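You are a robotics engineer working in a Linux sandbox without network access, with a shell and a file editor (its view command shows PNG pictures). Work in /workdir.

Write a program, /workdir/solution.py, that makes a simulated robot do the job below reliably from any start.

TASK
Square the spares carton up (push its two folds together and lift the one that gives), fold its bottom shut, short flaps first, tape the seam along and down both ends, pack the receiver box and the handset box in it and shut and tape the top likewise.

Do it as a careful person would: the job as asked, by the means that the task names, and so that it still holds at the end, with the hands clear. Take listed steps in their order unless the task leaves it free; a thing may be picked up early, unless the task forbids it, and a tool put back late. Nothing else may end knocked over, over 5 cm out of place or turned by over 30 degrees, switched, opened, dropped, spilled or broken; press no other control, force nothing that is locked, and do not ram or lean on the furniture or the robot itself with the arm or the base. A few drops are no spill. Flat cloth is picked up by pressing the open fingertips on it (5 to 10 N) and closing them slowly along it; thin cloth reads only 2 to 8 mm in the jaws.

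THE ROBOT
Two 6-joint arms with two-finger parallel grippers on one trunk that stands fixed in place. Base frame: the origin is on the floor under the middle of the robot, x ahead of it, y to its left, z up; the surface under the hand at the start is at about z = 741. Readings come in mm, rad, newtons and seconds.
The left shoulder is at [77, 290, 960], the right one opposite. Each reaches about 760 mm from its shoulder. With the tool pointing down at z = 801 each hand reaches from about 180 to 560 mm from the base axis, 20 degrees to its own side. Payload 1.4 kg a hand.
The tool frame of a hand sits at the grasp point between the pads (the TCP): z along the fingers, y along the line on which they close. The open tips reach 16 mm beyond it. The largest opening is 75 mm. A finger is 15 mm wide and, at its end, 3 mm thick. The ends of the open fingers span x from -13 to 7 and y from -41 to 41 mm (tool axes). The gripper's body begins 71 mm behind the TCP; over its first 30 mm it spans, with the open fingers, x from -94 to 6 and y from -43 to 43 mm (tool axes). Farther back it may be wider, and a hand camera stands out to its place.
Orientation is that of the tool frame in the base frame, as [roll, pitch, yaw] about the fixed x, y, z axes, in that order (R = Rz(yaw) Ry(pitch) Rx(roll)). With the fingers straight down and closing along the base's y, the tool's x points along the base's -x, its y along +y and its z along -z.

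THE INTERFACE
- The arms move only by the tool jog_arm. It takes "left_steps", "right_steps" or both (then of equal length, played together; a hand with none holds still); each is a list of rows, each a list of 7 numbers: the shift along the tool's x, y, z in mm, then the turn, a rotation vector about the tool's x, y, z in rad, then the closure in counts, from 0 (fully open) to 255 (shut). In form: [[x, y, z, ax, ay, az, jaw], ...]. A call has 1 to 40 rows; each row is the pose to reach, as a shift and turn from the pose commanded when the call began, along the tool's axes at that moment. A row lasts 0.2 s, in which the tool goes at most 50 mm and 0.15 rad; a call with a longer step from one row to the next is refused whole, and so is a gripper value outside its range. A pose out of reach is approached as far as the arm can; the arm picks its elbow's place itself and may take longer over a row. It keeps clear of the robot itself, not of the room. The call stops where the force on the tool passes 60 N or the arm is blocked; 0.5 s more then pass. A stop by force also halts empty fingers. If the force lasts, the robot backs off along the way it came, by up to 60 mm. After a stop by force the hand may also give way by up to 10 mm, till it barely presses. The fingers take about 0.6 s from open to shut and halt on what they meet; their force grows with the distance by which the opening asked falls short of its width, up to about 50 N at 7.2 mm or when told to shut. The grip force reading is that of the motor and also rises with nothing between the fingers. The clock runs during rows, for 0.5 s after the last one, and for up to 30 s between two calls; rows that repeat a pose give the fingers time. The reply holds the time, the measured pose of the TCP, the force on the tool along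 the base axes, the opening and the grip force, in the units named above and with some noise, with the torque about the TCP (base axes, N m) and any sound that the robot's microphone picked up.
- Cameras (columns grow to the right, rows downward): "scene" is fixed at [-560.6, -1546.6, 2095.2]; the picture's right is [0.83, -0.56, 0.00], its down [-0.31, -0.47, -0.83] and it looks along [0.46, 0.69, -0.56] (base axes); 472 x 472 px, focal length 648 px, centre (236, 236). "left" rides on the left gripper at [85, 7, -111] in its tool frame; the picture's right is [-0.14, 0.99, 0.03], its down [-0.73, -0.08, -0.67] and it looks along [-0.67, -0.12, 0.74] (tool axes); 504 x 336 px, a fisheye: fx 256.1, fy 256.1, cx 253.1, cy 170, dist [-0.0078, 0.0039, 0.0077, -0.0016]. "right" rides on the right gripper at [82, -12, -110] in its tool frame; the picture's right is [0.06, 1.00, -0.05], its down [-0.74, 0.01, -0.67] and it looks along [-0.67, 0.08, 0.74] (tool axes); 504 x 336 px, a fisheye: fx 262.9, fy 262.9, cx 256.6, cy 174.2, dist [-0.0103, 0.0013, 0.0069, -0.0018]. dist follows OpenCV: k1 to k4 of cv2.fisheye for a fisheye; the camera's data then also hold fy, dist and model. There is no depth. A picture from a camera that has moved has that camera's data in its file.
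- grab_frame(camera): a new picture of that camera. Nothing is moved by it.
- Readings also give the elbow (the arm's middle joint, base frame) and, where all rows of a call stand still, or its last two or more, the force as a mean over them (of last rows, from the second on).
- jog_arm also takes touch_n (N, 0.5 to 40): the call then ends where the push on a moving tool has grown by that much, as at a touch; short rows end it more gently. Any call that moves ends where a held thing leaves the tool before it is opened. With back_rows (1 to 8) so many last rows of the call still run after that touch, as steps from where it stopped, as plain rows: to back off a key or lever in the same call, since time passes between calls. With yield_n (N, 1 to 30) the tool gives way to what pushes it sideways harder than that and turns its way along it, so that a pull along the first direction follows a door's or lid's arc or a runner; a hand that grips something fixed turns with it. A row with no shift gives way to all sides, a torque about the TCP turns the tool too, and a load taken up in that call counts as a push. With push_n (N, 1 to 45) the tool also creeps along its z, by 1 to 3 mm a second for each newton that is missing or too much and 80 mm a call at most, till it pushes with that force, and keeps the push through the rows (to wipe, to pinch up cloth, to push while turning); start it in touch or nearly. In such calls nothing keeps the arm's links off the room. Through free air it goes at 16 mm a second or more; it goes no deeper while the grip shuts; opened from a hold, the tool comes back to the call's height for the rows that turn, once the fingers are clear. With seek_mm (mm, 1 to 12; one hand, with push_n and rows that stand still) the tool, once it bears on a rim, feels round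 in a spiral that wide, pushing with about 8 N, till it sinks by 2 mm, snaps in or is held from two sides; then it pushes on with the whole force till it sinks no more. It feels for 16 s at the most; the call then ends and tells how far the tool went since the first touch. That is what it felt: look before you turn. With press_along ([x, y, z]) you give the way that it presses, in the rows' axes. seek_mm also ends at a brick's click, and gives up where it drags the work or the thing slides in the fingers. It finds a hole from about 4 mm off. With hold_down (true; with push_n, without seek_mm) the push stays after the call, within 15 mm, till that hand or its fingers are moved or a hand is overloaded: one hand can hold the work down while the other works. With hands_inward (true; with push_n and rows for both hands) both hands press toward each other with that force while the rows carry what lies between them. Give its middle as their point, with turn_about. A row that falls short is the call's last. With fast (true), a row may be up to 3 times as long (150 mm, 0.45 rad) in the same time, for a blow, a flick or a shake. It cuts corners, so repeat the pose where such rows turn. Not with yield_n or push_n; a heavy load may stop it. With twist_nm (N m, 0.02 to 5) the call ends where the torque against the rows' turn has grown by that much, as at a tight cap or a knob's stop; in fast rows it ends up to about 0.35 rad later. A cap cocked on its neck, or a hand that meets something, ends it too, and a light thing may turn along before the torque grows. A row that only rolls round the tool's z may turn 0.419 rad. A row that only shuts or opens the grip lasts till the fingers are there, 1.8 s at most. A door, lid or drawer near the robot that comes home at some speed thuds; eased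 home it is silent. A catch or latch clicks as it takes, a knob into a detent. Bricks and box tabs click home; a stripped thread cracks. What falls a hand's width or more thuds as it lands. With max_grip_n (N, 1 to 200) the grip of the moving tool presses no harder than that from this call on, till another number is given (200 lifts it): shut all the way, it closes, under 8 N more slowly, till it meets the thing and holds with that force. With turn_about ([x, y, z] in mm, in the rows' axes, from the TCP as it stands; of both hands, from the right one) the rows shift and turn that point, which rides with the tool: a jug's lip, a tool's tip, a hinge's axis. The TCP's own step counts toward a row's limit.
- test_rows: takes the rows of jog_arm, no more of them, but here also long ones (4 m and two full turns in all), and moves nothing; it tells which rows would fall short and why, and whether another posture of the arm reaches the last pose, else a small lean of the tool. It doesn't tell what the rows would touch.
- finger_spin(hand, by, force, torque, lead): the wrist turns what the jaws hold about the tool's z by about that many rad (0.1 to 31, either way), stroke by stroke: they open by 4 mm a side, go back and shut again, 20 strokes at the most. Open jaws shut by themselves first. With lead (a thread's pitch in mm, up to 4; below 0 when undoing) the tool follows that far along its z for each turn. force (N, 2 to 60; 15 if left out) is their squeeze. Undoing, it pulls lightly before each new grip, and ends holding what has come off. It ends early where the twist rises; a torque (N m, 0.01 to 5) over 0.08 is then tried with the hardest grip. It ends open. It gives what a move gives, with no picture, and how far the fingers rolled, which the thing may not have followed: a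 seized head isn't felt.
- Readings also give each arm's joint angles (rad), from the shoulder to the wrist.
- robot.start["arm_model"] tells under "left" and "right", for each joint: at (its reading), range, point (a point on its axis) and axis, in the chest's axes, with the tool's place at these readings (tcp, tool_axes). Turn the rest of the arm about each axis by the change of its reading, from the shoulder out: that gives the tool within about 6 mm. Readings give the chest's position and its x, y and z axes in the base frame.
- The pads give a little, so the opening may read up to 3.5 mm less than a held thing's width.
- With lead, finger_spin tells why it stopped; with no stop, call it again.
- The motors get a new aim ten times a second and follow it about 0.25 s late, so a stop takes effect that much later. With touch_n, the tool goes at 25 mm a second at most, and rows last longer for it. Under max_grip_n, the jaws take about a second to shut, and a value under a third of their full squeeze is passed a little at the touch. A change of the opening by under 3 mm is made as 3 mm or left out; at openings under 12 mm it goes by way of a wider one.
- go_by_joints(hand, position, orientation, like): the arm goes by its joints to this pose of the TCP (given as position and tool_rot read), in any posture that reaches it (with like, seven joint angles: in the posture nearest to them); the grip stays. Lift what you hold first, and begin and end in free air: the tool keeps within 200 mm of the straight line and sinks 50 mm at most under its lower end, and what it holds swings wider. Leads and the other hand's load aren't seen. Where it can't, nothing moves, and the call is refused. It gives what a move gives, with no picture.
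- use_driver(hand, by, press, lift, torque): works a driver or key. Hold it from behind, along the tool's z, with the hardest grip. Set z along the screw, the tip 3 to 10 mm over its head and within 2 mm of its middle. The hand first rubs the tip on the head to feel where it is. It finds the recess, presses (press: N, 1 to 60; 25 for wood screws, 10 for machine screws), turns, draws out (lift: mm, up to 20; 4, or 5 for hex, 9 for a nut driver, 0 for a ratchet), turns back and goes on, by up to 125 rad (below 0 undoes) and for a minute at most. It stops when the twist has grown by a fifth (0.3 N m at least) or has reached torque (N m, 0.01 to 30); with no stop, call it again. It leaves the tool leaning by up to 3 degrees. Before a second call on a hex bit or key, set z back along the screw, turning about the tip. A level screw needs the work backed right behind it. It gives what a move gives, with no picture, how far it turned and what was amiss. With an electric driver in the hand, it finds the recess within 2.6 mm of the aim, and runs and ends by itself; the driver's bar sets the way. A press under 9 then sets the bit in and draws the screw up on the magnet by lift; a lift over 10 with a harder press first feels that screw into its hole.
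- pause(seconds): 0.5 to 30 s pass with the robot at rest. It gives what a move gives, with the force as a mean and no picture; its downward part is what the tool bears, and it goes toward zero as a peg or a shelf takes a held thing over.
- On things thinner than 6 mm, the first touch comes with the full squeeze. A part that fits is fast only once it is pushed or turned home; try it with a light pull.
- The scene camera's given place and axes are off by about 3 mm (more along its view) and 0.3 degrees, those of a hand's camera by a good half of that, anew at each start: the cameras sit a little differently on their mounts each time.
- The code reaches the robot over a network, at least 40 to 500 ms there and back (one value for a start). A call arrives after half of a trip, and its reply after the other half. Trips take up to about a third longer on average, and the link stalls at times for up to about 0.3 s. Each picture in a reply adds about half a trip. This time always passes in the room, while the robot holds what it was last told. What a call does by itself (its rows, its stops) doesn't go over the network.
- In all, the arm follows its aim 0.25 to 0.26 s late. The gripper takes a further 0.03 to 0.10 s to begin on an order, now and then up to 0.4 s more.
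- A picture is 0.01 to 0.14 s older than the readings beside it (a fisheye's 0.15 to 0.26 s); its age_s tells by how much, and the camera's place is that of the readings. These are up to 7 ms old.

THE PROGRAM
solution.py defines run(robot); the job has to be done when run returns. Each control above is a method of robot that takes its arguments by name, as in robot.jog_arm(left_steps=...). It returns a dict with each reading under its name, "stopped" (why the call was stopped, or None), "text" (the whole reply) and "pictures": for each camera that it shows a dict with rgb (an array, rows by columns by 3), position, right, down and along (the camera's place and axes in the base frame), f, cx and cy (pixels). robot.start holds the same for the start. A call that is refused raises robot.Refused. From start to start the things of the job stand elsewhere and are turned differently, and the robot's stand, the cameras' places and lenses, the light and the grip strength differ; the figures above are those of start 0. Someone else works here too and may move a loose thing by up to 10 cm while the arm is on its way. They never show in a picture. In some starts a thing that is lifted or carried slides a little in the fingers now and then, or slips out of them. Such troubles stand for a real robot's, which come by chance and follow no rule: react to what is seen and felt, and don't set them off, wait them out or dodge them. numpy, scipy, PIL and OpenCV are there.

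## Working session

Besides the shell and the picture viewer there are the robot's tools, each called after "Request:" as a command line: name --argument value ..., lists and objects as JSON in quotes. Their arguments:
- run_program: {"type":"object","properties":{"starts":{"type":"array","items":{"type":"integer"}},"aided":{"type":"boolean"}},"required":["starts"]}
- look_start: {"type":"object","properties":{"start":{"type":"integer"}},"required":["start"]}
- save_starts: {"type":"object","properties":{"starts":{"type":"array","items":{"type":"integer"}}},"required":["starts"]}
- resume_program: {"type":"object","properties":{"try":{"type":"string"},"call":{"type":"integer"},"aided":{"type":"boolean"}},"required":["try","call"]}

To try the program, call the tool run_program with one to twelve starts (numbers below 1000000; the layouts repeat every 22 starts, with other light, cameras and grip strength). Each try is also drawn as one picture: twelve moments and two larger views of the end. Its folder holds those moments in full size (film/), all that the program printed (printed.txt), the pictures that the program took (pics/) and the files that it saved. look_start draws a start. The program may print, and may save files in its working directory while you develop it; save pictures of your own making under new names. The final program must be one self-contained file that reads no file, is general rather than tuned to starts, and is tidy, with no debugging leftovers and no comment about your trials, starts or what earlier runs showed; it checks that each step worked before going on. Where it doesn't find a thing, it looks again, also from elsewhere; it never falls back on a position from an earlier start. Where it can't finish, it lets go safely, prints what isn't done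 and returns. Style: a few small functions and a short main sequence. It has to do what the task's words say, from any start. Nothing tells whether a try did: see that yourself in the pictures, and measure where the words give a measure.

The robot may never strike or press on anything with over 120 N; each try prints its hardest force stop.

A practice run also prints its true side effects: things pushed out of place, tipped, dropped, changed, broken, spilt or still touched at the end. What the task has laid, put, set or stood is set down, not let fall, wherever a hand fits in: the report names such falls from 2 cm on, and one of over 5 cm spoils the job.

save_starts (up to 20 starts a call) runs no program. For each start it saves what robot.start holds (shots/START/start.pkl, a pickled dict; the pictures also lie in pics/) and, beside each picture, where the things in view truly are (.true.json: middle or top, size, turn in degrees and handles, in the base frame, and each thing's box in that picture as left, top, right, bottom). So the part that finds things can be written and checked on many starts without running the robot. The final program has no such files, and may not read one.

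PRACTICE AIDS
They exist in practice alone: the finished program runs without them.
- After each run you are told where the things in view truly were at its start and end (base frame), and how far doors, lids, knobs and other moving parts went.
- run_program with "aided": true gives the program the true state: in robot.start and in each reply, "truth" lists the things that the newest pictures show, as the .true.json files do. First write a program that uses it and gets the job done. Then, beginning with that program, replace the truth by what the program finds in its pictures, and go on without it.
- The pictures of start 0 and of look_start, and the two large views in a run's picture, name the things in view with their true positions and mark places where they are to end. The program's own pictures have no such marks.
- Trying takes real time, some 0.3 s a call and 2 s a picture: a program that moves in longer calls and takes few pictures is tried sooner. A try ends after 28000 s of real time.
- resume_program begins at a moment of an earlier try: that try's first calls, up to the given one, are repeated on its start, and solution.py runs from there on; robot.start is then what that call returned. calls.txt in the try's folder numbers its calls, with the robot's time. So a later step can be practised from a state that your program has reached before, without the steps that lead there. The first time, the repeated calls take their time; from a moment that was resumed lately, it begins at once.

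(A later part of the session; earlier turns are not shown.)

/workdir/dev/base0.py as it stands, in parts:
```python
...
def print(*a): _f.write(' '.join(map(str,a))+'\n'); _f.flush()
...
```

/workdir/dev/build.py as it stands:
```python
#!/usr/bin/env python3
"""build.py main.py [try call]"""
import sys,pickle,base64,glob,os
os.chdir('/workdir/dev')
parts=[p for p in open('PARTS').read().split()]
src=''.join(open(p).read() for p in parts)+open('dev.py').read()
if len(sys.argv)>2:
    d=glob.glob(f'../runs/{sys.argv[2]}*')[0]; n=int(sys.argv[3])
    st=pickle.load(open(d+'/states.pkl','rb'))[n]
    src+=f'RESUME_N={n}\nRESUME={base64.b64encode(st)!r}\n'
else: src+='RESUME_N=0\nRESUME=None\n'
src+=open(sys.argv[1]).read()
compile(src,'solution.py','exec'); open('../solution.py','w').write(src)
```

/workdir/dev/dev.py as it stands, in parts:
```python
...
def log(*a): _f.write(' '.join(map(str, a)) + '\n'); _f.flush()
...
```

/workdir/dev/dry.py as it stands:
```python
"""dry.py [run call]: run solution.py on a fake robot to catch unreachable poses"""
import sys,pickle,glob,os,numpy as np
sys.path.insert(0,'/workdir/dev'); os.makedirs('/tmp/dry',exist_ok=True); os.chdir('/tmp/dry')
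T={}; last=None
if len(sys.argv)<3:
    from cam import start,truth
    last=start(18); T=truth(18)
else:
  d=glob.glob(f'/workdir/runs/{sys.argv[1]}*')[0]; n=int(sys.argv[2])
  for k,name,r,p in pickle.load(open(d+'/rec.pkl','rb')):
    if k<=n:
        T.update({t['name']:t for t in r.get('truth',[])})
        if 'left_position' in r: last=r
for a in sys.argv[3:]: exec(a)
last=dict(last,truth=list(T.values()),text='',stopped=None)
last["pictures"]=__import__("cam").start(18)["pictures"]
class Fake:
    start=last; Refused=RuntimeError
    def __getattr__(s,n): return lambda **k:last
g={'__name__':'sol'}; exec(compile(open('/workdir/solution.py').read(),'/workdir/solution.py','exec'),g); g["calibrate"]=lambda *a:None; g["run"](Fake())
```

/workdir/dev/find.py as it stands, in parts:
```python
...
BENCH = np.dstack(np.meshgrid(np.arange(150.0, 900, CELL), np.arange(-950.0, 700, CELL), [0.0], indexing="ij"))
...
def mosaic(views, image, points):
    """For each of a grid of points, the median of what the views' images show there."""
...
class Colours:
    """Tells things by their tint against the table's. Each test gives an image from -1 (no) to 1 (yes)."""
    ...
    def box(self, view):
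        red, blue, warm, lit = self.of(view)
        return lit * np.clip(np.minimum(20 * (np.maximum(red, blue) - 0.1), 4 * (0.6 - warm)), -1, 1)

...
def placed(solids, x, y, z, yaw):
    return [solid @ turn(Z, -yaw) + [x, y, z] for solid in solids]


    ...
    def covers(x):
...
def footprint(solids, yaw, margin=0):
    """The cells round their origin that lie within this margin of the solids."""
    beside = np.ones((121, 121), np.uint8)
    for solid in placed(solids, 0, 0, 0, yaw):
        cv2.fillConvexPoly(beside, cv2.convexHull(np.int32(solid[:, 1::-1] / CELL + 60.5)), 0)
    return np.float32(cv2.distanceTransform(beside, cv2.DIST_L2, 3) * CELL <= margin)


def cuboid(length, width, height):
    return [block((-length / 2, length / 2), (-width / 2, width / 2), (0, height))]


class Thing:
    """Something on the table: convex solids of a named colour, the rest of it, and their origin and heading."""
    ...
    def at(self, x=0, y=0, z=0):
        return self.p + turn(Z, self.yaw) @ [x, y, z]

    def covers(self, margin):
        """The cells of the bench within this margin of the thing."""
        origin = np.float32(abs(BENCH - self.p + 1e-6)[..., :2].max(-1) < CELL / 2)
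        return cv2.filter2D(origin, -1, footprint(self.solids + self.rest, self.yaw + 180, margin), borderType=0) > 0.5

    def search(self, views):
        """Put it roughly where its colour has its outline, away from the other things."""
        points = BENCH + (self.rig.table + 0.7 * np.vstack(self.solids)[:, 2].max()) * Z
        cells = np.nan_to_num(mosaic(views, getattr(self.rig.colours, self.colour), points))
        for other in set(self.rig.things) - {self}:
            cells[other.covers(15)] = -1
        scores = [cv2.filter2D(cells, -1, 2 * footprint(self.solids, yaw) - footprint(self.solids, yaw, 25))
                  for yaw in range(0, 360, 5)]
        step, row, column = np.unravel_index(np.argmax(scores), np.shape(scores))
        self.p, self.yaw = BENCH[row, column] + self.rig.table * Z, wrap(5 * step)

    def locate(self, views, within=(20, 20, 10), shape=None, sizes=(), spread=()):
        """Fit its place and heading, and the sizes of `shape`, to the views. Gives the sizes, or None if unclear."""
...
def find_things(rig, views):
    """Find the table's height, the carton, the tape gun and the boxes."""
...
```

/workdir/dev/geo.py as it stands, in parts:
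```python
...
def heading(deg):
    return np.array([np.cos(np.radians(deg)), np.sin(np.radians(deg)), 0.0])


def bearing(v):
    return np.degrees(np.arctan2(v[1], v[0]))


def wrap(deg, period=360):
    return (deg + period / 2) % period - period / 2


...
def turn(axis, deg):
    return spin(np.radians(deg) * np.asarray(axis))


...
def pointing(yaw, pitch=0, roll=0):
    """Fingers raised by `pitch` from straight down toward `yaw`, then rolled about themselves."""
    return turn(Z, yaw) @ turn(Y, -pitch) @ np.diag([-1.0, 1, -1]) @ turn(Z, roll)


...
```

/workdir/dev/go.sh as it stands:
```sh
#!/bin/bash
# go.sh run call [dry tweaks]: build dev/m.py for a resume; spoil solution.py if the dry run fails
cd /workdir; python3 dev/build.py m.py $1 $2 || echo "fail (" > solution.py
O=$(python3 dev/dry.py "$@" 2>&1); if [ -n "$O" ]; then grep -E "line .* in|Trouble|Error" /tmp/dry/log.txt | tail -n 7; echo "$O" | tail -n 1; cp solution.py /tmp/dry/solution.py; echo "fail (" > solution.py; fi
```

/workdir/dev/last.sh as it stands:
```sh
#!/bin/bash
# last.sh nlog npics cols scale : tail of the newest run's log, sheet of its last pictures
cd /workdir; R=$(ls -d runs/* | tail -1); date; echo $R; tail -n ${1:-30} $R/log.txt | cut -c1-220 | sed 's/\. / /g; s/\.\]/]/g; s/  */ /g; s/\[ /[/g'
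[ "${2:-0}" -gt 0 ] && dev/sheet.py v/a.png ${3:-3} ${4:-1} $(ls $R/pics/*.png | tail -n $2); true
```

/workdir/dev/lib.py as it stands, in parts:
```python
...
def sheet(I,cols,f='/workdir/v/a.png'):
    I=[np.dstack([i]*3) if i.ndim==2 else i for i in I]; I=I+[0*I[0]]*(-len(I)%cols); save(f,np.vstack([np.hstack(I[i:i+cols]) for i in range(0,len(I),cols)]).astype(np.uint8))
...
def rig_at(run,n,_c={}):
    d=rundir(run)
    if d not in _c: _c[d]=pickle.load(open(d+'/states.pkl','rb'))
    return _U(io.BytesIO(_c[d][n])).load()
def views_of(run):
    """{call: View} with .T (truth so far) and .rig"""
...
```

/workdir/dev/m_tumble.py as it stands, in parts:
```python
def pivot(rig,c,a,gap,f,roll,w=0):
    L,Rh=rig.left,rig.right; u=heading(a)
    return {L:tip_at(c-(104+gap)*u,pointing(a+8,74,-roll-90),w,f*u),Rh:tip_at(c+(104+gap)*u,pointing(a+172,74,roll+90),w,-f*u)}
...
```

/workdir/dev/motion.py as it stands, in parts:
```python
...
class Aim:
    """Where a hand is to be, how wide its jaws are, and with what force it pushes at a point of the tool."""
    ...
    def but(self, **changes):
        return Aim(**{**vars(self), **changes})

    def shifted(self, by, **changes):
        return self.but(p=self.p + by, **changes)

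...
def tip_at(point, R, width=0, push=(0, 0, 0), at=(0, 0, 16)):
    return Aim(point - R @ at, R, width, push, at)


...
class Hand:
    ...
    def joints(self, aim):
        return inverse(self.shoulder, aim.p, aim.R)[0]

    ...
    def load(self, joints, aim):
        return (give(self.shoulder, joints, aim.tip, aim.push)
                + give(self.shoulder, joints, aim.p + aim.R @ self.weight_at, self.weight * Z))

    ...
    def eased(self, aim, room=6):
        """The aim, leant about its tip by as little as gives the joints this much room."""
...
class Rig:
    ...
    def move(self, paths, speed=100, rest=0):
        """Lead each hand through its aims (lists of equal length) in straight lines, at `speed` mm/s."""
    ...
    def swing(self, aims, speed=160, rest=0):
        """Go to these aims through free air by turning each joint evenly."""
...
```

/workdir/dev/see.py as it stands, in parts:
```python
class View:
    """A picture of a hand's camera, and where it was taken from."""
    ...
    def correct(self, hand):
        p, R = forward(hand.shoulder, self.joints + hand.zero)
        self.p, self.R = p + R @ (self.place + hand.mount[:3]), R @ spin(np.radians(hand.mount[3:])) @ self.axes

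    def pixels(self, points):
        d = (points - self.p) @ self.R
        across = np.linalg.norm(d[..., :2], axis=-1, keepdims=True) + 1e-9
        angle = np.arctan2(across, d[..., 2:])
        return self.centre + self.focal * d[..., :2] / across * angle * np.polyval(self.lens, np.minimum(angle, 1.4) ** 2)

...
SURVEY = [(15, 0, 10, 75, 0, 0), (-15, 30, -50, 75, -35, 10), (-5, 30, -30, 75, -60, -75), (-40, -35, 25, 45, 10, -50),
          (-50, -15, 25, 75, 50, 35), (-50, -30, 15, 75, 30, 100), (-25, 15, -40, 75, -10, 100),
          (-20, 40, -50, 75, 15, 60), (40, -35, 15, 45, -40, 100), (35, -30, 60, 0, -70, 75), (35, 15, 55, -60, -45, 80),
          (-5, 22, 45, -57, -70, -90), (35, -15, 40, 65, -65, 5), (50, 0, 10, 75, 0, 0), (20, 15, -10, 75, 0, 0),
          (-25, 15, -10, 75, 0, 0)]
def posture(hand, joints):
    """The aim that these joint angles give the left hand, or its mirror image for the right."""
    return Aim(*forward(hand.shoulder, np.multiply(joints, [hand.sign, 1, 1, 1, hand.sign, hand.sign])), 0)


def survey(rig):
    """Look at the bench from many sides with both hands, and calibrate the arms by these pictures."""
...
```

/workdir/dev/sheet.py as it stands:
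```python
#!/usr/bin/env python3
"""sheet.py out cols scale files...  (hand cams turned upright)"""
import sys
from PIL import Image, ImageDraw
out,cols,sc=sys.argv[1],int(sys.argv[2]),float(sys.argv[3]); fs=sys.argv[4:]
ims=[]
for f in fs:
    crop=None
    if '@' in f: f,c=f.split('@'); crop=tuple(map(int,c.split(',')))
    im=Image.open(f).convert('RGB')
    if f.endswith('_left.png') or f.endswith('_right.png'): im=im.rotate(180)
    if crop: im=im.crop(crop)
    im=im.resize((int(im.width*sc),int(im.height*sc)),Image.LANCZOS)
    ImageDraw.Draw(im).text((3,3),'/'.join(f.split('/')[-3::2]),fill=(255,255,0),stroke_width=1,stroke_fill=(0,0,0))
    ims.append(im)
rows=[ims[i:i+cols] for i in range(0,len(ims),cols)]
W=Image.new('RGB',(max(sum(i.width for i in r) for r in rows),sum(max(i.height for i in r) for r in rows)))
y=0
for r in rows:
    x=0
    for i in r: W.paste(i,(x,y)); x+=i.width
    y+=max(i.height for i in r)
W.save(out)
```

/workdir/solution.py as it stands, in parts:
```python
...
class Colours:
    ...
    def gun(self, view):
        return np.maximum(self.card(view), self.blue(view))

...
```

```bash
cd /workdir/dev; echo "geo.py motion.py see.py find.py job.py" > PARTS; cat > job.py <<'E'


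WATCH = (10, 10, -35, 75, -55, -95)
FLAT_SPOT, WORK_SPOT, TAPING_SPOT = (445, -50, -90), (460, -10, -90), (480, -30, -32)


def look(rig, hands=None):
    """Raise the hands, which must be empty, and take their pictures of the bench."""
    hands = hands or rig.hands
    rig.swing({hand: posture(hand, WATCH) for hand in hands}, rest=2)
    return [View(hand) for hand in hands]


def box_grip(hand, box):
    """The aim for gripping a box by its long sides, near its top."""
    grips = [Aim(box.at(z=28), pointing(box.yaw + half), 75, at=0 * Z) for half in (0, 180)]
    return hand.eased(min(grips, key=lambda grip: abs(hand.joints(grip)[5])))


def take(rig, hand, thing, grip, width):
    rig.swing({hand: hand.eased(grip(hand, thing).shifted(120 * Z))}, rest=2)
    thing.locate([View(hand)])
    rig.move({hand: [hand.eased(grip(hand, thing).shifted(40 * Z)), grip(hand, thing)]})
    rig.move({hand: hand.aim.but(width=width)}, rest=4)
    rig.move({hand: hand.eased(hand.aim.shifted(80 * Z))})


def put(rig, hand, aim):
    rig.swing({hand: hand.eased(aim.shifted(80 * Z))})
    rig.move({hand: aim})
    rig.move({hand: aim.but(width=75)}, rest=2)
    rig.move({hand: hand.eased(hand.aim.shifted(100 * Z))})


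def drag_flat(rig):
    carton = rig.carton
    to, by = np.array([*FLAT_SPOT[:2], rig.table]), np.clip(wrap(FLAT_SPOT[2] - carton.yaw), -50, 50)

    def tips(share, up=0, force=0):
        middle, way = carton.p + share * (to - carton.p), heading(90 + (share - 0.5) * by)
        return {hand: hand.eased(tip_at(middle + 90 * hand.sign * way + (6 + up) * Z, pointing(0, 10), 0, -force * Z))
                for hand in rig.hands}

    rig.swing(tips(0, 70))
    rig.move(tips(0))
    for share in (0, 0.5, 1):
        rig.move(tips(share, 0, 4), 60)
    rig.move(tips(1, 70))
    carton.p, carton.yaw = to, carton.yaw + by


def tube(angle):
    """The carton lying on its front wall, with its end walls raised to this angle."""
    lean = 140 * np.array([np.cos(np.radians(angle)), 0, np.sin(np.radians(angle))])
    return [np.vstack([cuboid(204, 241, 4)[0] + share * lean for share in (0, 1)])]


def square(rig):
    """Push the folds together, lift the one that gives, and work the creases past square so that they stay."""
    left, right, carton = rig.left, rig.right, rig.carton
    carton.p, u = carton.at(-70), heading(carton.yaw)

    def fold(angle, push, radius=140, down=0, pitch=-8):
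        point = carton.at(102, z=-down) + turn(np.cross(u, Z), angle) @ (radius * u)
        return tip_at(point, pointing(carton.yaw, pitch), 50, push, (7, 0, 16))

    def stop(along, push, up=0):
        return tip_at(carton.at(along, z=up), pointing(carton.yaw, 50, -90), 0, push)

    rig.swing({left: stop(-120, 0 * Z, 60), right: fold(0, 0 * Z, 163, -60)})
    rig.move({left: stop(-120, -2 * Z), right: fold(0, -2 * Z, 163)})
    rig.move({left: [stop(-98, -4 * Z), stop(-98, 12 * u - 10 * Z)], right: [fold(0, -Z, 138), fold(0, -12 * u, 138)]}, 50)
    rig.move({right: fold(15, -12 * u, down=8)}, 30)
    rig.move({left: [stop(-98, 6 * u - 6 * Z), stop(-98, 3 * u - 5 * Z)],
              right: [fold(30, -6 * u, down=12), fold(50, -3 * u, down=16)]}, 40)
    rig.move({right: [fold(70, -2 * u, down=20), fold(90, -2 * u, down=20), fold(105, -2 * u - Z, 120, pitch=-5),
                      fold(120, -2 * u - 3 * Z, 120, pitch=0)]}, 40)
    rig.move({left: stop(-210, 0 * Z, 15)}, 60)
    rig.move({right: [fold(angle, -3 * Z, 120, -4, 0) for angle in (130, 140, 150)]}, 40)
    rig.move({right: [fold(angle, 0 * Z, 120, -4, -5) for angle in (135, 120, 105, 90, 70)]}, 50)
    rig.move({left: stop(-220, 0 * Z, 150), right: right.aim.shifted(40 * u + 90 * Z)})


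def tumble(rig, depth, height, pivot, spot):
    """Pinch the end walls at `pivot` (ahead of the middle, above the table), lift, and let the near side come up."""
    carton = rig.carton
    start, yaw = carton.at(0, *pivot), carton.yaw
    carton.p, carton.yaw = np.array([*spot[:2], rig.table]), spot[2]
    end = carton.at(0, pivot[1] - height / 2, depth / 2 - pivot[0])
    high = rig.table + np.hypot(depth / 2 - pivot[0], max(pivot[1], height - pivot[1])) + 15

    def tips(share, lifted=0, force=0, gap=0):
        middle, way = start + share * (end - start), yaw + share * wrap(carton.yaw - yaw)
        middle[2] += lifted * (high - middle[2])
        return {hand: tip_at(middle - (104 + gap) * hand.sign * heading(way),
                             pointing(way + 90 - 82 * hand.sign, 70, -hand.sign * (45 + 90 * share)),
                             0, force * hand.sign * heading(way)) for hand in rig.hands}

    rig.swing(tips(0, 1, gap=80))
    rig.move(tips(0, gap=40))
    rig.move(tips(0), 50)
    for share, lifted in ((0, 0), (0.25, 0.6), (0.5, 1), (0.75, 1), (1, 1), (1, 0)):
        rig.move(tips(share, lifted, 6), 60)
    rig.move(tips(1), 50)
    rig.move(tips(1, gap=70), 60)
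    rig.move({hand: hand.aim.shifted(80 * Z) for hand in rig.hands})
    carton.solids = cuboid(204, height, depth)
E
cat >> dev.py <<'E'
def true_carton(T):
    """centre of the walls' box and yaw from the truth"""
    W = [T.get('spares carton' + n) for n in (' left wall', ' right wall')]
    a, b = (np.array(w['centre']) for w in W); return (a + b) / 2, bearing(b - a)
def report(rig, thing):
    T = rig.robot.T
    try:
        if thing.name == 'carton': c, yaw = true_carton(T)
        else: t = T[thing.name.replace('tape', 'blue tape')]; c, yaw = t['centre'], t['yaw']
        log('   SEEN', thing.name, thing.p[:2], '%.1f' % thing.yaw, 'err', (thing.p - c)[:2], '%.1f' % wrap(thing.yaw - yaw, 180), 'clarity %.2f' % thing.clarity)
    except (KeyError, TypeError): log('   SEEN', thing.name, thing.p[:2], '%.1f' % thing.yaw, 'clarity %.2f' % thing.clarity)
_locate = Thing.locate
def _loc(self, views, within=(20, 20, 10), shape=None, sizes=(), spread=()):
    if DRY:
        if shape: self.solids = shape(*sizes)
        return list(sizes)
    r = _locate(self, views, within, shape, sizes, spread); report(self.rig, self)
    if r: log('   SIZES', np.array(r))
    if len(views) < 5:
        I = []
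        for v in views:
            im = v.rgb.copy()
            for s in placed(self.solids, *self.p, self.yaw):
                P = np.vstack([np.linspace(a, b, 12) for a in s for b in s])
                cv2.polylines(im, [cv2.convexHull(np.int32(v.pixels(P) * 16))], True, (255, 0, 0), 1, cv2.LINE_AA, 4)
            I.append(im)
        cv2.imwrite('fit_%03d.png' % self.rig.robot.n, np.hstack(I)[..., ::-1])
    return r
Thing.locate = _loc
DRY = False
E
sed -i 's/g\["calibrate"\]=lambda \*a:None;/g["calibrate"]=lambda *a:None; g["DRY"]=True;/' dry.py
cat > m.py <<'E'
def main(rig):
    views=survey(rig); find_things(rig,views); log('table',rig.table)
    V=look(rig)
    for t in rig.things: t.locate(V)
E
cd ..; python3 dev/build.py m.py
```

```text
(no output)
```

Request:
run_program --starts '[18]' --aided true

```text
start 18: the program ran to its end; ended at 100 s after 53 calls; force stops 0; side effects: none; picture: runs/059_start18/film.png
truly, at the start (base frame, mm): spares carton middle [400.0, -87.0, 737.0], turned -86.0 degrees; receiver box middle [541.0, 118.0, 754.0], turned 78.0 degrees; spares carton inside top [355.0, -90.0, 808.0], turned -86.0 degrees; handset box middle [370.0, 162.0, 751.0], turned 178.0 degrees; spares carton back wall middle [408.0, -227.0, 745.0], turned to 178.0 degrees (shut 90.0, open 0.0); spares carton back bottom flap middle [322.0, -232.0, 745.0], turned to 0.0 degrees (shut 90.0, open 0.0); spares carton front bottom flap middle [314.0, -93.0, 737.0], turned to 0.0 degrees (shut 90.0, open 0.0); spares carton left wall middle [398.0, -57.0, 743.0], turned to 2.0 degrees (shut 90.0, open 0.0); spares carton left bottom flap middle [316.0, -62.0, 743.0], turned to 0.0 degrees (shut 90.0, open 0.0);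 spares carton back top flap middle [494.0, -222.0, 745.0], turned to 0.0 degrees (shut 90.0, open 0.0); spares carton front top flap middle [486.0, -82.0, 737.0], turned to 0.0 degrees (shut 90.0, open 0.0); spares carton left top flap middle [480.0, -52.0, 743.0], turned to 0.0 degrees (shut 90.0, open 0.0); carton leaflet middle [798.0, -151.0, 868.0], turned -107.0 degrees
truly, at the end (base frame, mm): spares carton middle [400.0, -87.0, 737.0], turned -86.0 degrees; receiver box middle [541.0, 118.0, 754.0], turned 78.0 degrees; spares carton inside top [355.0, -90.0, 808.0], turned -86.0 degrees; handset box middle [370.0, 162.0, 751.0], turned 178.0 degrees
truly, parts that move: spares carton back wall turns from 90 (shut) to 0 (open) degrees: 178 at the start, 178 to 178 on the way, 178 at the end; spares carton back bottom flap turns from 90 (shut) to 0 (open) degrees: 0 at the start, 0 to 0 on the way, 0 at the end; spares carton front bottom flap turns from 90 (shut) to 0 (open) degrees: 0 at the start, 0 to 0 on the way, 0 at the end; spares carton left wall turns from 90 (shut) to 0 (open) degrees: 2 at the start, 2 to 2 on the way, 2 at the end; spares carton left bottom flap turns from 90 (shut) to 0 (open) degrees: 0 at the start, 0 to 0 on the way, 0 at the end; spares carton back top flap turns from 90 (shut) to 0 (open) degrees: 0 at the start, 0 to 0 on the way, 0 at the end; spares carton front top flap turns from 90 (shut) to 0 (open) degrees: 0 at the start, 0 to 0 on the way, 0 at the end; spares carton left top flap turns from 90 (shut) to 0 (open) degrees: 0 at the start, 0 to 0 on the way, 0 at the end
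```

```bash
cd /workdir; dev/last.sh 20; R=$(ls -d runs/* | tail -1); ls $R; cp $R/fit_*.png v/a.png
```

```text
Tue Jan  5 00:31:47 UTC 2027
runs/059_start18
#45 jog_ 63.6 L [378 416 993] e [-2.6 -0.5 -0.5] [0 1 0] w0 f [0.3 -0.1 0.2] R [378 -416 993] e [-2.4 -0.5 -0.3] [-0 0 -1] w0 f [0.2 0.1 0.1]
#46 grab left
#47 grab right
#48 jog_ 67.6 L [367 157 993] e [-1.8 0.2 0.4] [0 0 -0] w0 f [0.3 -0.3 -0.3] R [367 -157 993] e [-1.6 -1.1 -0.5] [-0 0 -0] w0 f [0.2 0.2 0.2]
#49 grab left
#50 grab right
 SEEN carton [401.1 -154.6] 93.5 err [-2.9 2.4] 0.1 clarity 0.83
 SEEN tape gun [595.6 -503.8] 165.1 err [37.6 35.2] -75.9 clarity 0.49
 SEEN box [536.8 -637 ] 61.3 clarity 0.62
 SIZES [134 40 25.1]
 SEEN box [372 165.2] -2.1 clarity 0.93
 SIZES [141.5 51.9 34.7]
table 734.075933967326
#51 jog_ 99.2 L [445 198 1279] e [-0.1 1.7 1.9] [0 -1 0] w0 f [0.8 -1.2 -0.3] R [447 -185 1275] e [-0.5 0.8 2.6] [-0 -1 0] w0 f [-0.1 0.2 -0 ]
#52 grab left
#53 grab right
 SEEN carton [400.4 -157.1] -87.5 err [-3.6 -0.1] -0.9 clarity 0.91
 SEEN tape gun [595.6 -503.8] 165.1 err [37.6 35.2] -75.9 clarity 0.15
 SEEN receiver box [536.8 -637 ] 61.3 err [-4.2 -755 ] -16.7 clarity 0.00
 SEEN handset box [372 165.5] -2.3 err [2 3.5] -0.3 clarity 0.86
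calls.txt
film
film.png
fit_053.png
log.txt
pics
printed.txt
rec.pkl
solution.py
states.pkl
```

View /workdir/v/a.png

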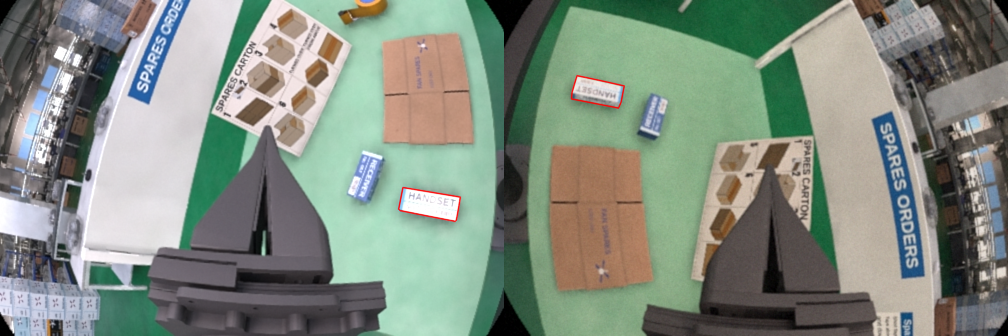

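```bash
cd /workdir/dev; cat >> lib.py <<'E'
def surveyed(run,n=None):
    """calibrated survey views, truth, rig"""
    V=views_of(run); vs=list(V.values())[:2*len(SURVEY)]; rig=rig_at(run,n or list(V)[2*len(SURVEY)-1]+1)
    for v in vs: v.correct(getattr(rig,v.side))
    return vs,vs[-1].T,rig
E
cat > t5.py <<'E'
from lib import *
I=[]
views,T,rig=surveyed('059')
C=Colours(views,741); t0=time.time()
for f in (C.box,C.blue):
    m=mosaic(views,f,BENCH+773*Z); I.append(cv2.resize(np.nan_to_num(m*127+127,nan=100)[::-1,::-1],None,fx=1.4,fy=1.4))
I.append(cv2.resize(np.nan_to_num(mosaic(views,lambda v:v.rgb,BENCH+773*Z))[::-1,::-1],None,fx=1.4,fy=1.4)); print(time.time()-t0)
g=np.array(T['blue tape gun']['centre'])
for v in views:
    if (abs(v.pixels(g)-v.centre)<v.centre).all(): I.append(cv2.resize(v.rgb,I[0].shape[1::-1]))
sheet(I[:9],3); print(len(I))
E
python3 t5.py
```

```text
2.507495403289795
23
```

View /workdir/v/a.png

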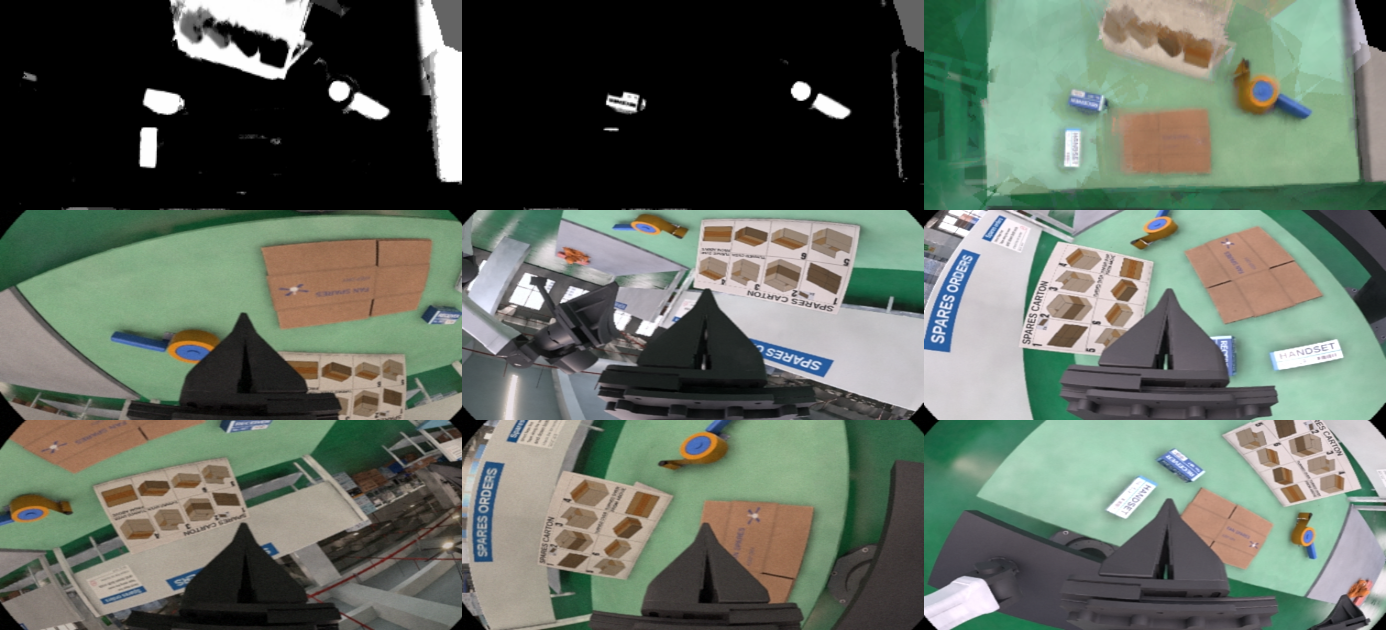

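```bash
cd /workdir/dev; python3 - <<'E'
s=open('find.py').read()
s=s.replace('''self.colour), points))
''','''self.colour), points)).clip(0)
''').replace("cells[other.covers(15)] = -1","cells[other.covers(15)] = 0")
s=s.replace('''        scores = [cv2.filter2D(cells, -1, 2 * footprint(self.solids, yaw) - footprint(self.solids, yaw, 25))
                  for yaw in range(0, 360, 5)]
''','''        rings = [[footprint(self.solids, yaw, margin) for margin in (0, 25, 45)] for yaw in range(0, 360, 5)]
        scores = [cv2.filter2D(cells, -1, inner + near - far) for inner, near, far in rings]
''')
open('find.py','w').write(s)
E
cat > t4.py <<'E'
from lib import *
from multiprocessing import Pool
def f(s):
  views,T,rig=pickle.load(open(f'/tmp/cal_056_start{s}.pkl','rb')) if len(s)<3 else surveyed(s)
  t0=time.time(); find_things(rig,views); o=[s,'t',round(time.time()-t0),'dz',round(rig.table-T['handset box']['foot_top_z'][0],1)]
  a,b=(np.array(T[f'spares carton {k} wall']['centre']) for k in('left','right')); T['c']=dict(centre=(a+b)/2,yaw=bearing(b-a))
  for t,n in zip([rig.carton,rig.gun,*rig.boxes],('c','blue tape gun','receiver box','handset box')):
    o+=['|',n[:3],(t.p-T[n]['centre'])[:2].round(),round(wrap(t.yaw-T[n]['yaw'],180 if 'box' in n else 360),1),round(t.clarity,2),(np.ptp(t.solids[0],axis=0)-T[n]['size']).round() if 'box' in n else '']
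  print(*o)
Pool(5).map(f,sys.argv[1:])
E
nproc; python3 t4.py 13 19 2 5 059
```

```text
2
059 t 44 dz -0.6 | c [-3.  2.] 0.1 0.84  | blu [-9.  1.] -1.0 0.82  | rec [2. 1.] 0.6 0.95 [ 1.  0. -1.] | han [2. 3.] -0.0 0.94 [ 0. -0.  4.]
5 t 48 dz -2.8 | c [-2. -2.] -0.0 0.8  | blu [-4. -5.] -1.0 0.74  | rec [-0.  0.] 1.0 0.88 [-1. -1.  1.] | han [2. 1.] -0.4 0.7 [ 4.  5. -2.]
19 t 48 dz 0.7 | c [-0. -3.] 1.2 0.83  | blu [ 4. -2.] 1.1 0.75  | rec [-3. -2.] 0.0 0.87 [-2. -3.  0.] | han [-5.  1.] -0.3 0.89 [-1. -2. -3.]
2 t 49 dz -1.7 | c [-0. -3.] 0.4 0.78  | blu [11. -3.] 2.0 0.74  | rec [-2. -6.] 1.1 0.85 [-4. -2.  4.] | han [-3.  1.] 0.6 0.89 [-0.  2.  0.]multiprocessing.pool.RemoteTraceback: 
"""
Traceback (most recent call last):
  File "/workdir/dev/t4.py", line 6, in f
    a,b=(np.array(T[f'spares carton {k} wall']['centre']) for k in('left','right')); T['c']=dict(centre=(a+b)/2,yaw=bearing(b-a))
    ^^^
  File "/workdir/dev/t4.py", line 6, in <genexpr>
    a,b=(np.array(T[f'spares carton {k} wall']['centre']) for k in('left','right')); T['c']=dict(centre=(a+b)/2,yaw=bearing(b-a))
                  ~^^^^^^^^^^^^^^^^^^^^^^^^^^^
KeyError: 'spares carton right wall'
"""

The above exception was the direct cause of the following exception:

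Traceback (most recent call last):
  File "/workdir/dev/t4.py", line 10, in <module>
    Pool(5).map(f,sys.argv[1:])
    ~~~~~~~~~~~^^^^^^^^^^^^^^^^
KeyError: 'spares carton right wall'
```

```bash
cd /workdir; cat > dev/m.py <<'E'
def main(rig):
    L,Rh,c=rig.left,rig.right,rig.carton
    rig.gun.p[:2]=550,-538; rig.gun.yaw=60; b=rig.boxes[0]; b.p[:2]=543,119; b.yaw=78.6; b.solids=cuboid(*rig.robot.T['receiver box']['size'])
    for b,to in zip(rig.boxes,((560,330),(330,390))):
        take(rig,L,b,box_grip,np.ptp(b.solids[0][:,1])-6); b.p[:2]=to; b.yaw=0; put(rig,L,box_grip(L,b).but(width=L.aim.width))
    drag_flat(rig); c.locate(look(rig),(60,60,25))
    square(rig); c.locate(look(rig),(60,60,25),tube,[85],[40])
    c.p=c.at(c.solids[0][:,0].mean())
    tumble(rig,241,144,(-48,74),WORK_SPOT); c.locate(look(rig),(60,60,25))
E
cat > dev/fits.sh <<'E'
#!/bin/bash
# fits.sh n : the newest run's last n fit pictures
cd /workdir; R=$(ls -d runs/* | tail -1); dev/sheet.py v/a.png ${2:-1} ${3:-1} $(ls $R/fit_*.png | tail -n ${1:-3})
E
chmod +x dev/fits.sh; dev/go.sh 059 53
```

```text
  File "/workdir/solution.py", line 768, in run
  File "/workdir/solution.py", line 811, in main
  File "/workdir/solution.py", line 680, in square
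  File "/workdir/solution.py", line 256, in move
  File "/workdir/solution.py", line 207, in command
    raise Trouble(f"the {self.side} hand cannot reach {aim.tip.round()} {self.joints(aim).round()}")
sol.Trouble: the right hand cannot reach [445. -22. 838.] [ 30.  42. -13.  61.  -0. 120.]
sol.Trouble: the right hand cannot reach [445. -22. 838.] [ 30.  42. -13.  61.  -0. 120.]
```

```bash
cd /workdir; sed -i 's/        return tip_at(point, pointing(carton.yaw, pitch), 50, push, (7, 0, 16))/        return right.eased(tip_at(point, pointing(carton.yaw, pitch), 50, push, (7, 0, 16)), 2)/' dev/job.py; dev/go.sh 059 53
```

```text
(no output)
```

Request:
resume_program --try "059_start18" --call 53 --aided true

```text
start 18: the program ran to its end; ended at 224 s after 55 calls; force stops 0; side effects: none; picture: runs/060_start18/film.png
truly, at the start (base frame, mm): spares carton middle [400.0, -87.0, 737.0], turned -86.0 degrees; receiver box middle [541.0, 118.0, 754.0], turned 78.0 degrees; spares carton inside top [355.0, -90.0, 808.0], turned -86.0 degrees; handset box middle [370.0, 162.0, 751.0], turned 178.0 degrees; spares carton back wall middle [408.0, -227.0, 745.0], turned to 178.0 degrees (shut 90.0, open 0.0); spares carton back bottom flap middle [322.0, -232.0, 745.0], turned to 0.0 degrees (shut 90.0, open 0.0); spares carton front bottom flap middle [314.0, -93.0, 737.0], turned to 0.0 degrees (shut 90.0, open 0.0); spares carton left wall middle [398.0, -57.0, 743.0], turned to 2.0 degrees (shut 90.0, open 0.0); spares carton left bottom flap middle [316.0, -62.0, 743.0], turned to 0.0 degrees (shut 90.0, open 0.0); spares carton back top flap middle [494.0, -222.0, 745.0], turned to 0.0 degrees (shut 90.0, open 0.0); spares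 carton front top flap middle [486.0, -82.0, 737.0], turned to 0.0 degrees (shut 90.0, open 0.0); spares carton left top flap middle [480.0, -52.0, 743.0], turned to 0.0 degrees (shut 90.0, open 0.0); carton leaflet middle [798.0, -151.0, 868.0], turned -107.0 degrees
truly, at the end (base frame, mm): spares carton middle [425.0, 88.0, 737.0], turned -52.0 degrees; receiver box middle [556.0, 336.0, 754.0], turned 178.0 degrees; spares carton inside top [390.0, 61.0, 808.0], turned -52.0 degrees; handset box middle [324.0, 389.0, 751.0], turned -179.0 degrees
truly, parts that move: spares carton back wall turns from 90 (shut) to 0 (open) degrees: 178 at the start, 70.6 to 178 on the way, 140.4 at the end; spares carton back bottom flap turns from 90 (shut) to 0 (open) degrees: 0 at the start, 0 to 0.3 on the way, 0.3 at the end; spares carton front bottom flap turns from 90 (shut) to 0 (open) degrees: 0 at the start, 0 to 0.8 on the way, 0.8 at the end; spares carton left wall turns from 90 (shut) to 0 (open) degrees: 2 at the start, 2 to 109.4 on the way, 39.6 at the end; spares carton left bottom flap turns from 90 (shut) to 0 (open) degrees: 0 at the start, 0 to 2.9 on the way, 1.4 at the end; spares carton back top flap turns from 90 (shut) to 0 (open) degrees: 0 at the start, 0 to 0.1 on the way, 0.1 at the end; spares carton front top flap turns from 90 (shut) to 0 (open) degrees: 0 at the start, 0 to 1.4 on the way, 0.8 at the end; spares carton left top flap turns from 90 (shut) to 0 (open) degrees: 0 at the start, 0 to 0.1 on the way, 0.1 at the end
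```

```bash
cd /workdir; dev/last.sh 105; dev/fits.sh 3
```

```text
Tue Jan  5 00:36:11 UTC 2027
runs/060_start18
#54 jog_ 106.9 L [543 119 882] e [0.3 0.2 -3.5] [0 0 0] w73 f [0.2 -0.4 0.8]
 spa[400, -87, 737]y-86t0
#55 grab left
 SEEN receiver box [542.3 120.6] 77.5 err [1.3 2.6] -0.5 clarity 0.79
#56 jog_ 109.2 L [542 121 762] e [0.8 -0.9 0 ] [-0 -0 -0] w73 f [0 -0 -0.1]
#57 jog_ 111.7 L [542 121 762] e [0.4 -0.7 0.1] [0 -0 -0] w52 f [-0.3 -0.1 0 ]
#58 jog_ 113.1 L [542 121 842] e [-4.9 -1.8 -12.3] [-0 2 -0] w52 f [0.1 0.2 3 ]
#59 jog_ 117.0 L [560 330 842] e [-0.2 0.6 -9 ] [0 1 0] w52 f [0.2 -0.1 2.4]
#60 jog_ 118.8 L [560 330 762] e [-1.6 0.6 2.1] [0 0 0] w52 f [0 -0.2 -0.5]
#61 jog_ 121.1 L [560 330 762] e [-1.7 0.5 2.6] [0 0 0] w75 f [0.1 -0.1 -0.7]
#62 jog_ 122.8 L [560 330 862] e [-0.2 1 1.1] [0 0 0] w75 f [1.1 -0.2 -0.7]
#63 jog_ 126.3 L [372 166 882] e [-0.3 0.9 -1.7] [0 -0 -0] w75 f [-0.3 -0.1 1 ]
#64 grab left
 SEEN handset box [371.6 165.2] -2.5 err [1.6 3.2] -0.5 clarity 0.80
#65 jog_ 128.5 L [372 165 762] e [0.4 0.2 -0.2] [0 -0 0] w75 f [-0.2 -0.1 0.2]
#66 jog_ 130.9 L [372 165 762] e [-0.3 0.7 -0.4] [0 -0 0] w49 f [-0.1 -0.2 0.3]
#67 jog_ 132.4 L [372 165 842] e [-1.5 1.3 -4.7] [1 0 0] w49 f [0.1 -0.2 2.4]
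#68 jog_ 134.7 L [330 390 842] e [-2 3.9 -2.8] [1 0 -0] w49 f [0.3 -0.9 2.2]
#69 jog_ 136.2 L [330 390 762] e [-1.3 2.8 0.2] [0 0 -0] w49 f [0.2 -0.6 0.1]
#70 jog_ 137.6 L [330 390 762] e [-1.3 3 0.3] [0 0 -0] w75 f [0.2 -0.6 -0 ]
#71 jog_ 139.3 L [330 390 862] e [-1.4 2.7 0.8] [0 0 -0] w75 f [0.2 -0.6 -0.4]
#72 jog_ 144.0 L [398 -67 810] e [-1.5 0 2.2] [0 -0 -0] w0 f [0.1 -0.1 -0.7] R [402 -247 810] e [0.2 0.2 0.1] [-0 0 -0] w0 f [0 0 -0.1]
#73 jog_ 145.5 L [398 -67 740] e [-0.4 -2.2 8.9] [-0 -0 -0] w0 f [0.2 -0.3 -2.6] R [402 -247 740] e [1.1 0.1 7.1] [-0 -0 -0] w0 f [0.9 0.3 -5.2]
 spa[400, -87, 739]y-86t1
#74 jog_ 146.6 L [398 -67 740] e [-0.2 -2.2 7.7] [-0 -1 -0] w0 f [-0 -0.1 -6.1] R [402 -247 740] e [1.4 0.3 7.8] [-0 -0 -0] w0 f [1 0.3 -9.8]
 spa[400, -87, 737]y-86t0
#75 jog_ 148.2 L [423 -14 740] e [-0.7 -11.5 6.6] [-2 -0 -0] w0 f [0.6 1.4 -5.5] R [423 -194 740] e [3.2 -7.3 8.1] [-2 -0 -0] w0 f [0.6 1.8 -9.1]
 spa[423, -43, 737]y-87t0
#76 jog_ 149.9 L [447 40 740] e [-0.4 -11.3 6.4] [-2 -0 -0] w0 f [0.8 1.3 -5.8] R [443 -140 740] e [2.7 -7 7.6] [-1 -0 -0] w0 f [0.3 1.7 -8 ]
 spa[447, 11, 737]y-89t0
#77 jog_ 151.7 L [447 40 810] e [-2.2 0.3 -2.8] [-0 1 -0] w0 f [0.6 0.3 0.7] R [443 -140 810] e [-0.5 -2.4 -0.7] [-1 0 -0] w0 f [0.3 0.6 -0 ]
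 spa[445, 14, 737]y-89t0
#78 jog_ 156.8 L [445 198 1279] e [0.1 0.2 1 ] [0 -0 0] w0 f [-0.6 -0.2 -0.3] R [447 -185 1275] e [-0.1 -0.1 0.6] [0 0 -0] w0 f [0.1 0.2 -0 ]
#79 grab left
#80 grab right
 SEEN carton [445.2 -55.3] -89.1 clarity 0.90
#81 jog_ 162.2 L [442 135 794] e [-0.3 -0 -0.2] [-0 -0 0] w0 f [-0.3 0.4 0.1] R [448 -250 794] e [0.2 -0.6 1.4] [-0 -0 0] w50 f [0.1 0.5 -0.6]
#82 jog_ 163.7 L [442 135 734] e [-2.1 2.3 2.4] [1 1 -0] w0 f [1 -2.4 -3.1] R [448 -250 734] e [-3.6 -1.9 2.6] [-1 0 0] w50 f [0.6 1.2 -3.7]
#83 jog_ 166.4 L [442 113 734] e [2.7 2.4 3.1] [1 -0 1] w0 f [-0.1 -13.8 -10.8] R [448 -225 734] e [0.9 1.4 3.9] [0 -0 -0] w50 f [-0.3 12.2 -1.4]
#84 jog_ 168.1 R [448 -222 762] e [0.5 -0.8 0.9] [0 0 -0] w50 f [0 12.1 -0.7]
#85 jog_ 170.5 L [442 113 734] e [2.8 7.8 2.7] [1 0 1] w0 f [0.2 -6.9 -7.2] R [447 -177 825] e [1.9 -29.3 -3.6] [-6 -0 -1] w50 f [0.2 9.6 -1.9]
#86 jog_ 175.8 R [445 -27 838] e [-2.3 -11.9 -10.3] [-3 0 -1] w50 f [-0.8 3.7 -0.3]
 lW=109
#87 jog_ 178.5 L [441 225 749] e [-0.8 1.6 -1.5] [1 -0 -0] w0 f [0.3 -0.7 0.3]
 lW=71
#88 jog_ 180.8 R [444 17 798] e [4.3 -8.9 -7.5] [-2 -1 -1] w50 f [-1 0.9 -1 ]
 lW=88
#89 jog_ 185.9 R [446 -128 851] e [0.6 -1 -2 ] [0 0 -0] w50 f [0 -0.3 0.6]
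 lW=51
#90 jog_ 188.0 L [440 235 884] e [-1.3 1 -3.5] [1 1 -0] w0 f [0.4 0.1 0.8] R [447 -168 941] e [-0.7 0.4 -1.4] [0 0 -0] w50 f [0 -0.4 0.5]
#91 jog_ 192.3 L [445 198 1279] e [-1.4 0.2 1 ] [-0 -0 0] w0 f [0.6 -0.6 -0.1] R [447 -185 1275] e [-1.2 0.3 0.6] [-0 -0 0] w0 f [0.6 0.4 0.3]
#92 grab left
#93 grab right
 SEEN carton [443.4 74.7] -88.7 clarity 0.49
 SIZES [72.1]
#94 jog_ 198.1 L [392 236 933] e [-0.7 -0.4 -0.7] [0 0 0] w0 f [-0 0.3 0.3] R [400 -132 933] e [-0.3 -0.1 -0.3] [-0 0 -0] w0 f [-0.2 -0.1 0.1]
 lW=51 rW=51
#95 jog_ 200.4 L [393 196 808] e [-1.1 -0.1 -1.2] [0 0 0] w0 f [-0.3 0.4 0.5] R [399 -92 808] e [-0.2 -0.1 1 ] [0 -0 0] w0 f [0.4 0.6 -0.3]
#96 jog_ 202.1 L [393 156 808] e [1.5 5 -0 ] [0 0 1] w0 f [1 -3.7 -1.5] R [398 -52 808] e [4.8 -7.3 -2.2] [-1 -0 -2] w0 f [-0.1 4.2 -0.8]
 lW=50 rW=50
#97 jog_ 203.1 L [393 156 808] e [-1.4 -3.3 5.5] [-1 0 -0] w0 f [-0.1 -5 -1.1] R [398 -52 808] e [0.4 -0.5 -2 ] [-0 0 -1] w0 f [-0.9 5 0.4]
 lB=3 lW=54 rW=54
#98 jog_ 205.8 L [411 141 893] e [-6.7 -10.7 3.8] [-1 1 -2] w0 f [-0.2 0 0.7] R [414 -67 893] e [-7.2 8.8 3.5] [1 1 2] w0 f [0.7 1.8 0.6]
 lW=49 rW=49
#99 jog_ 208.5 L [428 125 933] e [-7.2 -12.1 4.8] [-1 1 -2] w0 f [-0.4 0.9 0.2] R [430 -83 933] e [-7.5 10 3.4] [1 1 2] w0 f [0.2 0.7 0.3]
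 lW=48 rW=48
#100 jog_ 211.3 L [445 110 933] e [-3.2 -13 6.3] [-1 -1 -2] w0 f [-1.7 1.7 -0.3] R [446 -98 933] e [-5.9 10.7 5.4] [1 0 2] w0 f [0.6 1 -0.2] TEXT heard: thud
 lW=40 rW=40
#101 jog_ 214.0 L [462 94 933] e [-5.5 -13.7 4 ] [-1 -1 -2] w0 f [-0.5 0.9 0 ] R [462 -114 933] e [-6.9 12 3.5] [1 1 2] w0 f [0.2 0.2 -0.1]
#102 jog_ 215.3 L [462 94 903] e [-8.1 -13.5 2.3] [-1 0 -2] w0 f [-0.7 1.2 -0 ] R [462 -114 903] e [-6.5 11.6 4 ] [1 0 2] w0 f [-0.8 -0.1 -0.3]
#103 jog_ 216.6 L [462 94 903] e [-2.6 -2.3 -1.7] [-0 0 -0] w0 f [-0.3 1.5 -0 ] R [462 -114 903] e [-2.9 0.3 0.6] [1 1 0] w0 f [-0.1 -0.3 -0.6]
#104 jog_ 218.4 L [462 164 903] e [0.4 0.2 -0.4] [0 0 0] w0 f [-0.8 0.4 0.1] R [462 -184 903] e [-0.1 -0.1 0.8] [0 0 0] w0 f [1.3 0.6 -0.4]
#105 jog_ 220.1 L [462 164 983] e [-0.2 0.4 -2 ] [0 0 0] w0 f [0 -0.1 0.1] R [462 -184 983] e [0.1 -0.3 0.3] [0 0 0] w0 f [1.2 0.5 -0.3]
#106 jog_ 223.6 L [445 198 1279] e [-2.3 0.4 0.8] [-0 0 0] w0 f [0.9 -0.9 -0.1] R [447 -185 1275] e [-0.7 0.7 1.5] [-0 -0 0] w0 f [0.9 0.3 0.5]
#107 grab left
#108 grab right
 SEEN carton [460 -10] -90.0 err [2 -55] -37.8 clarity 0.05
```

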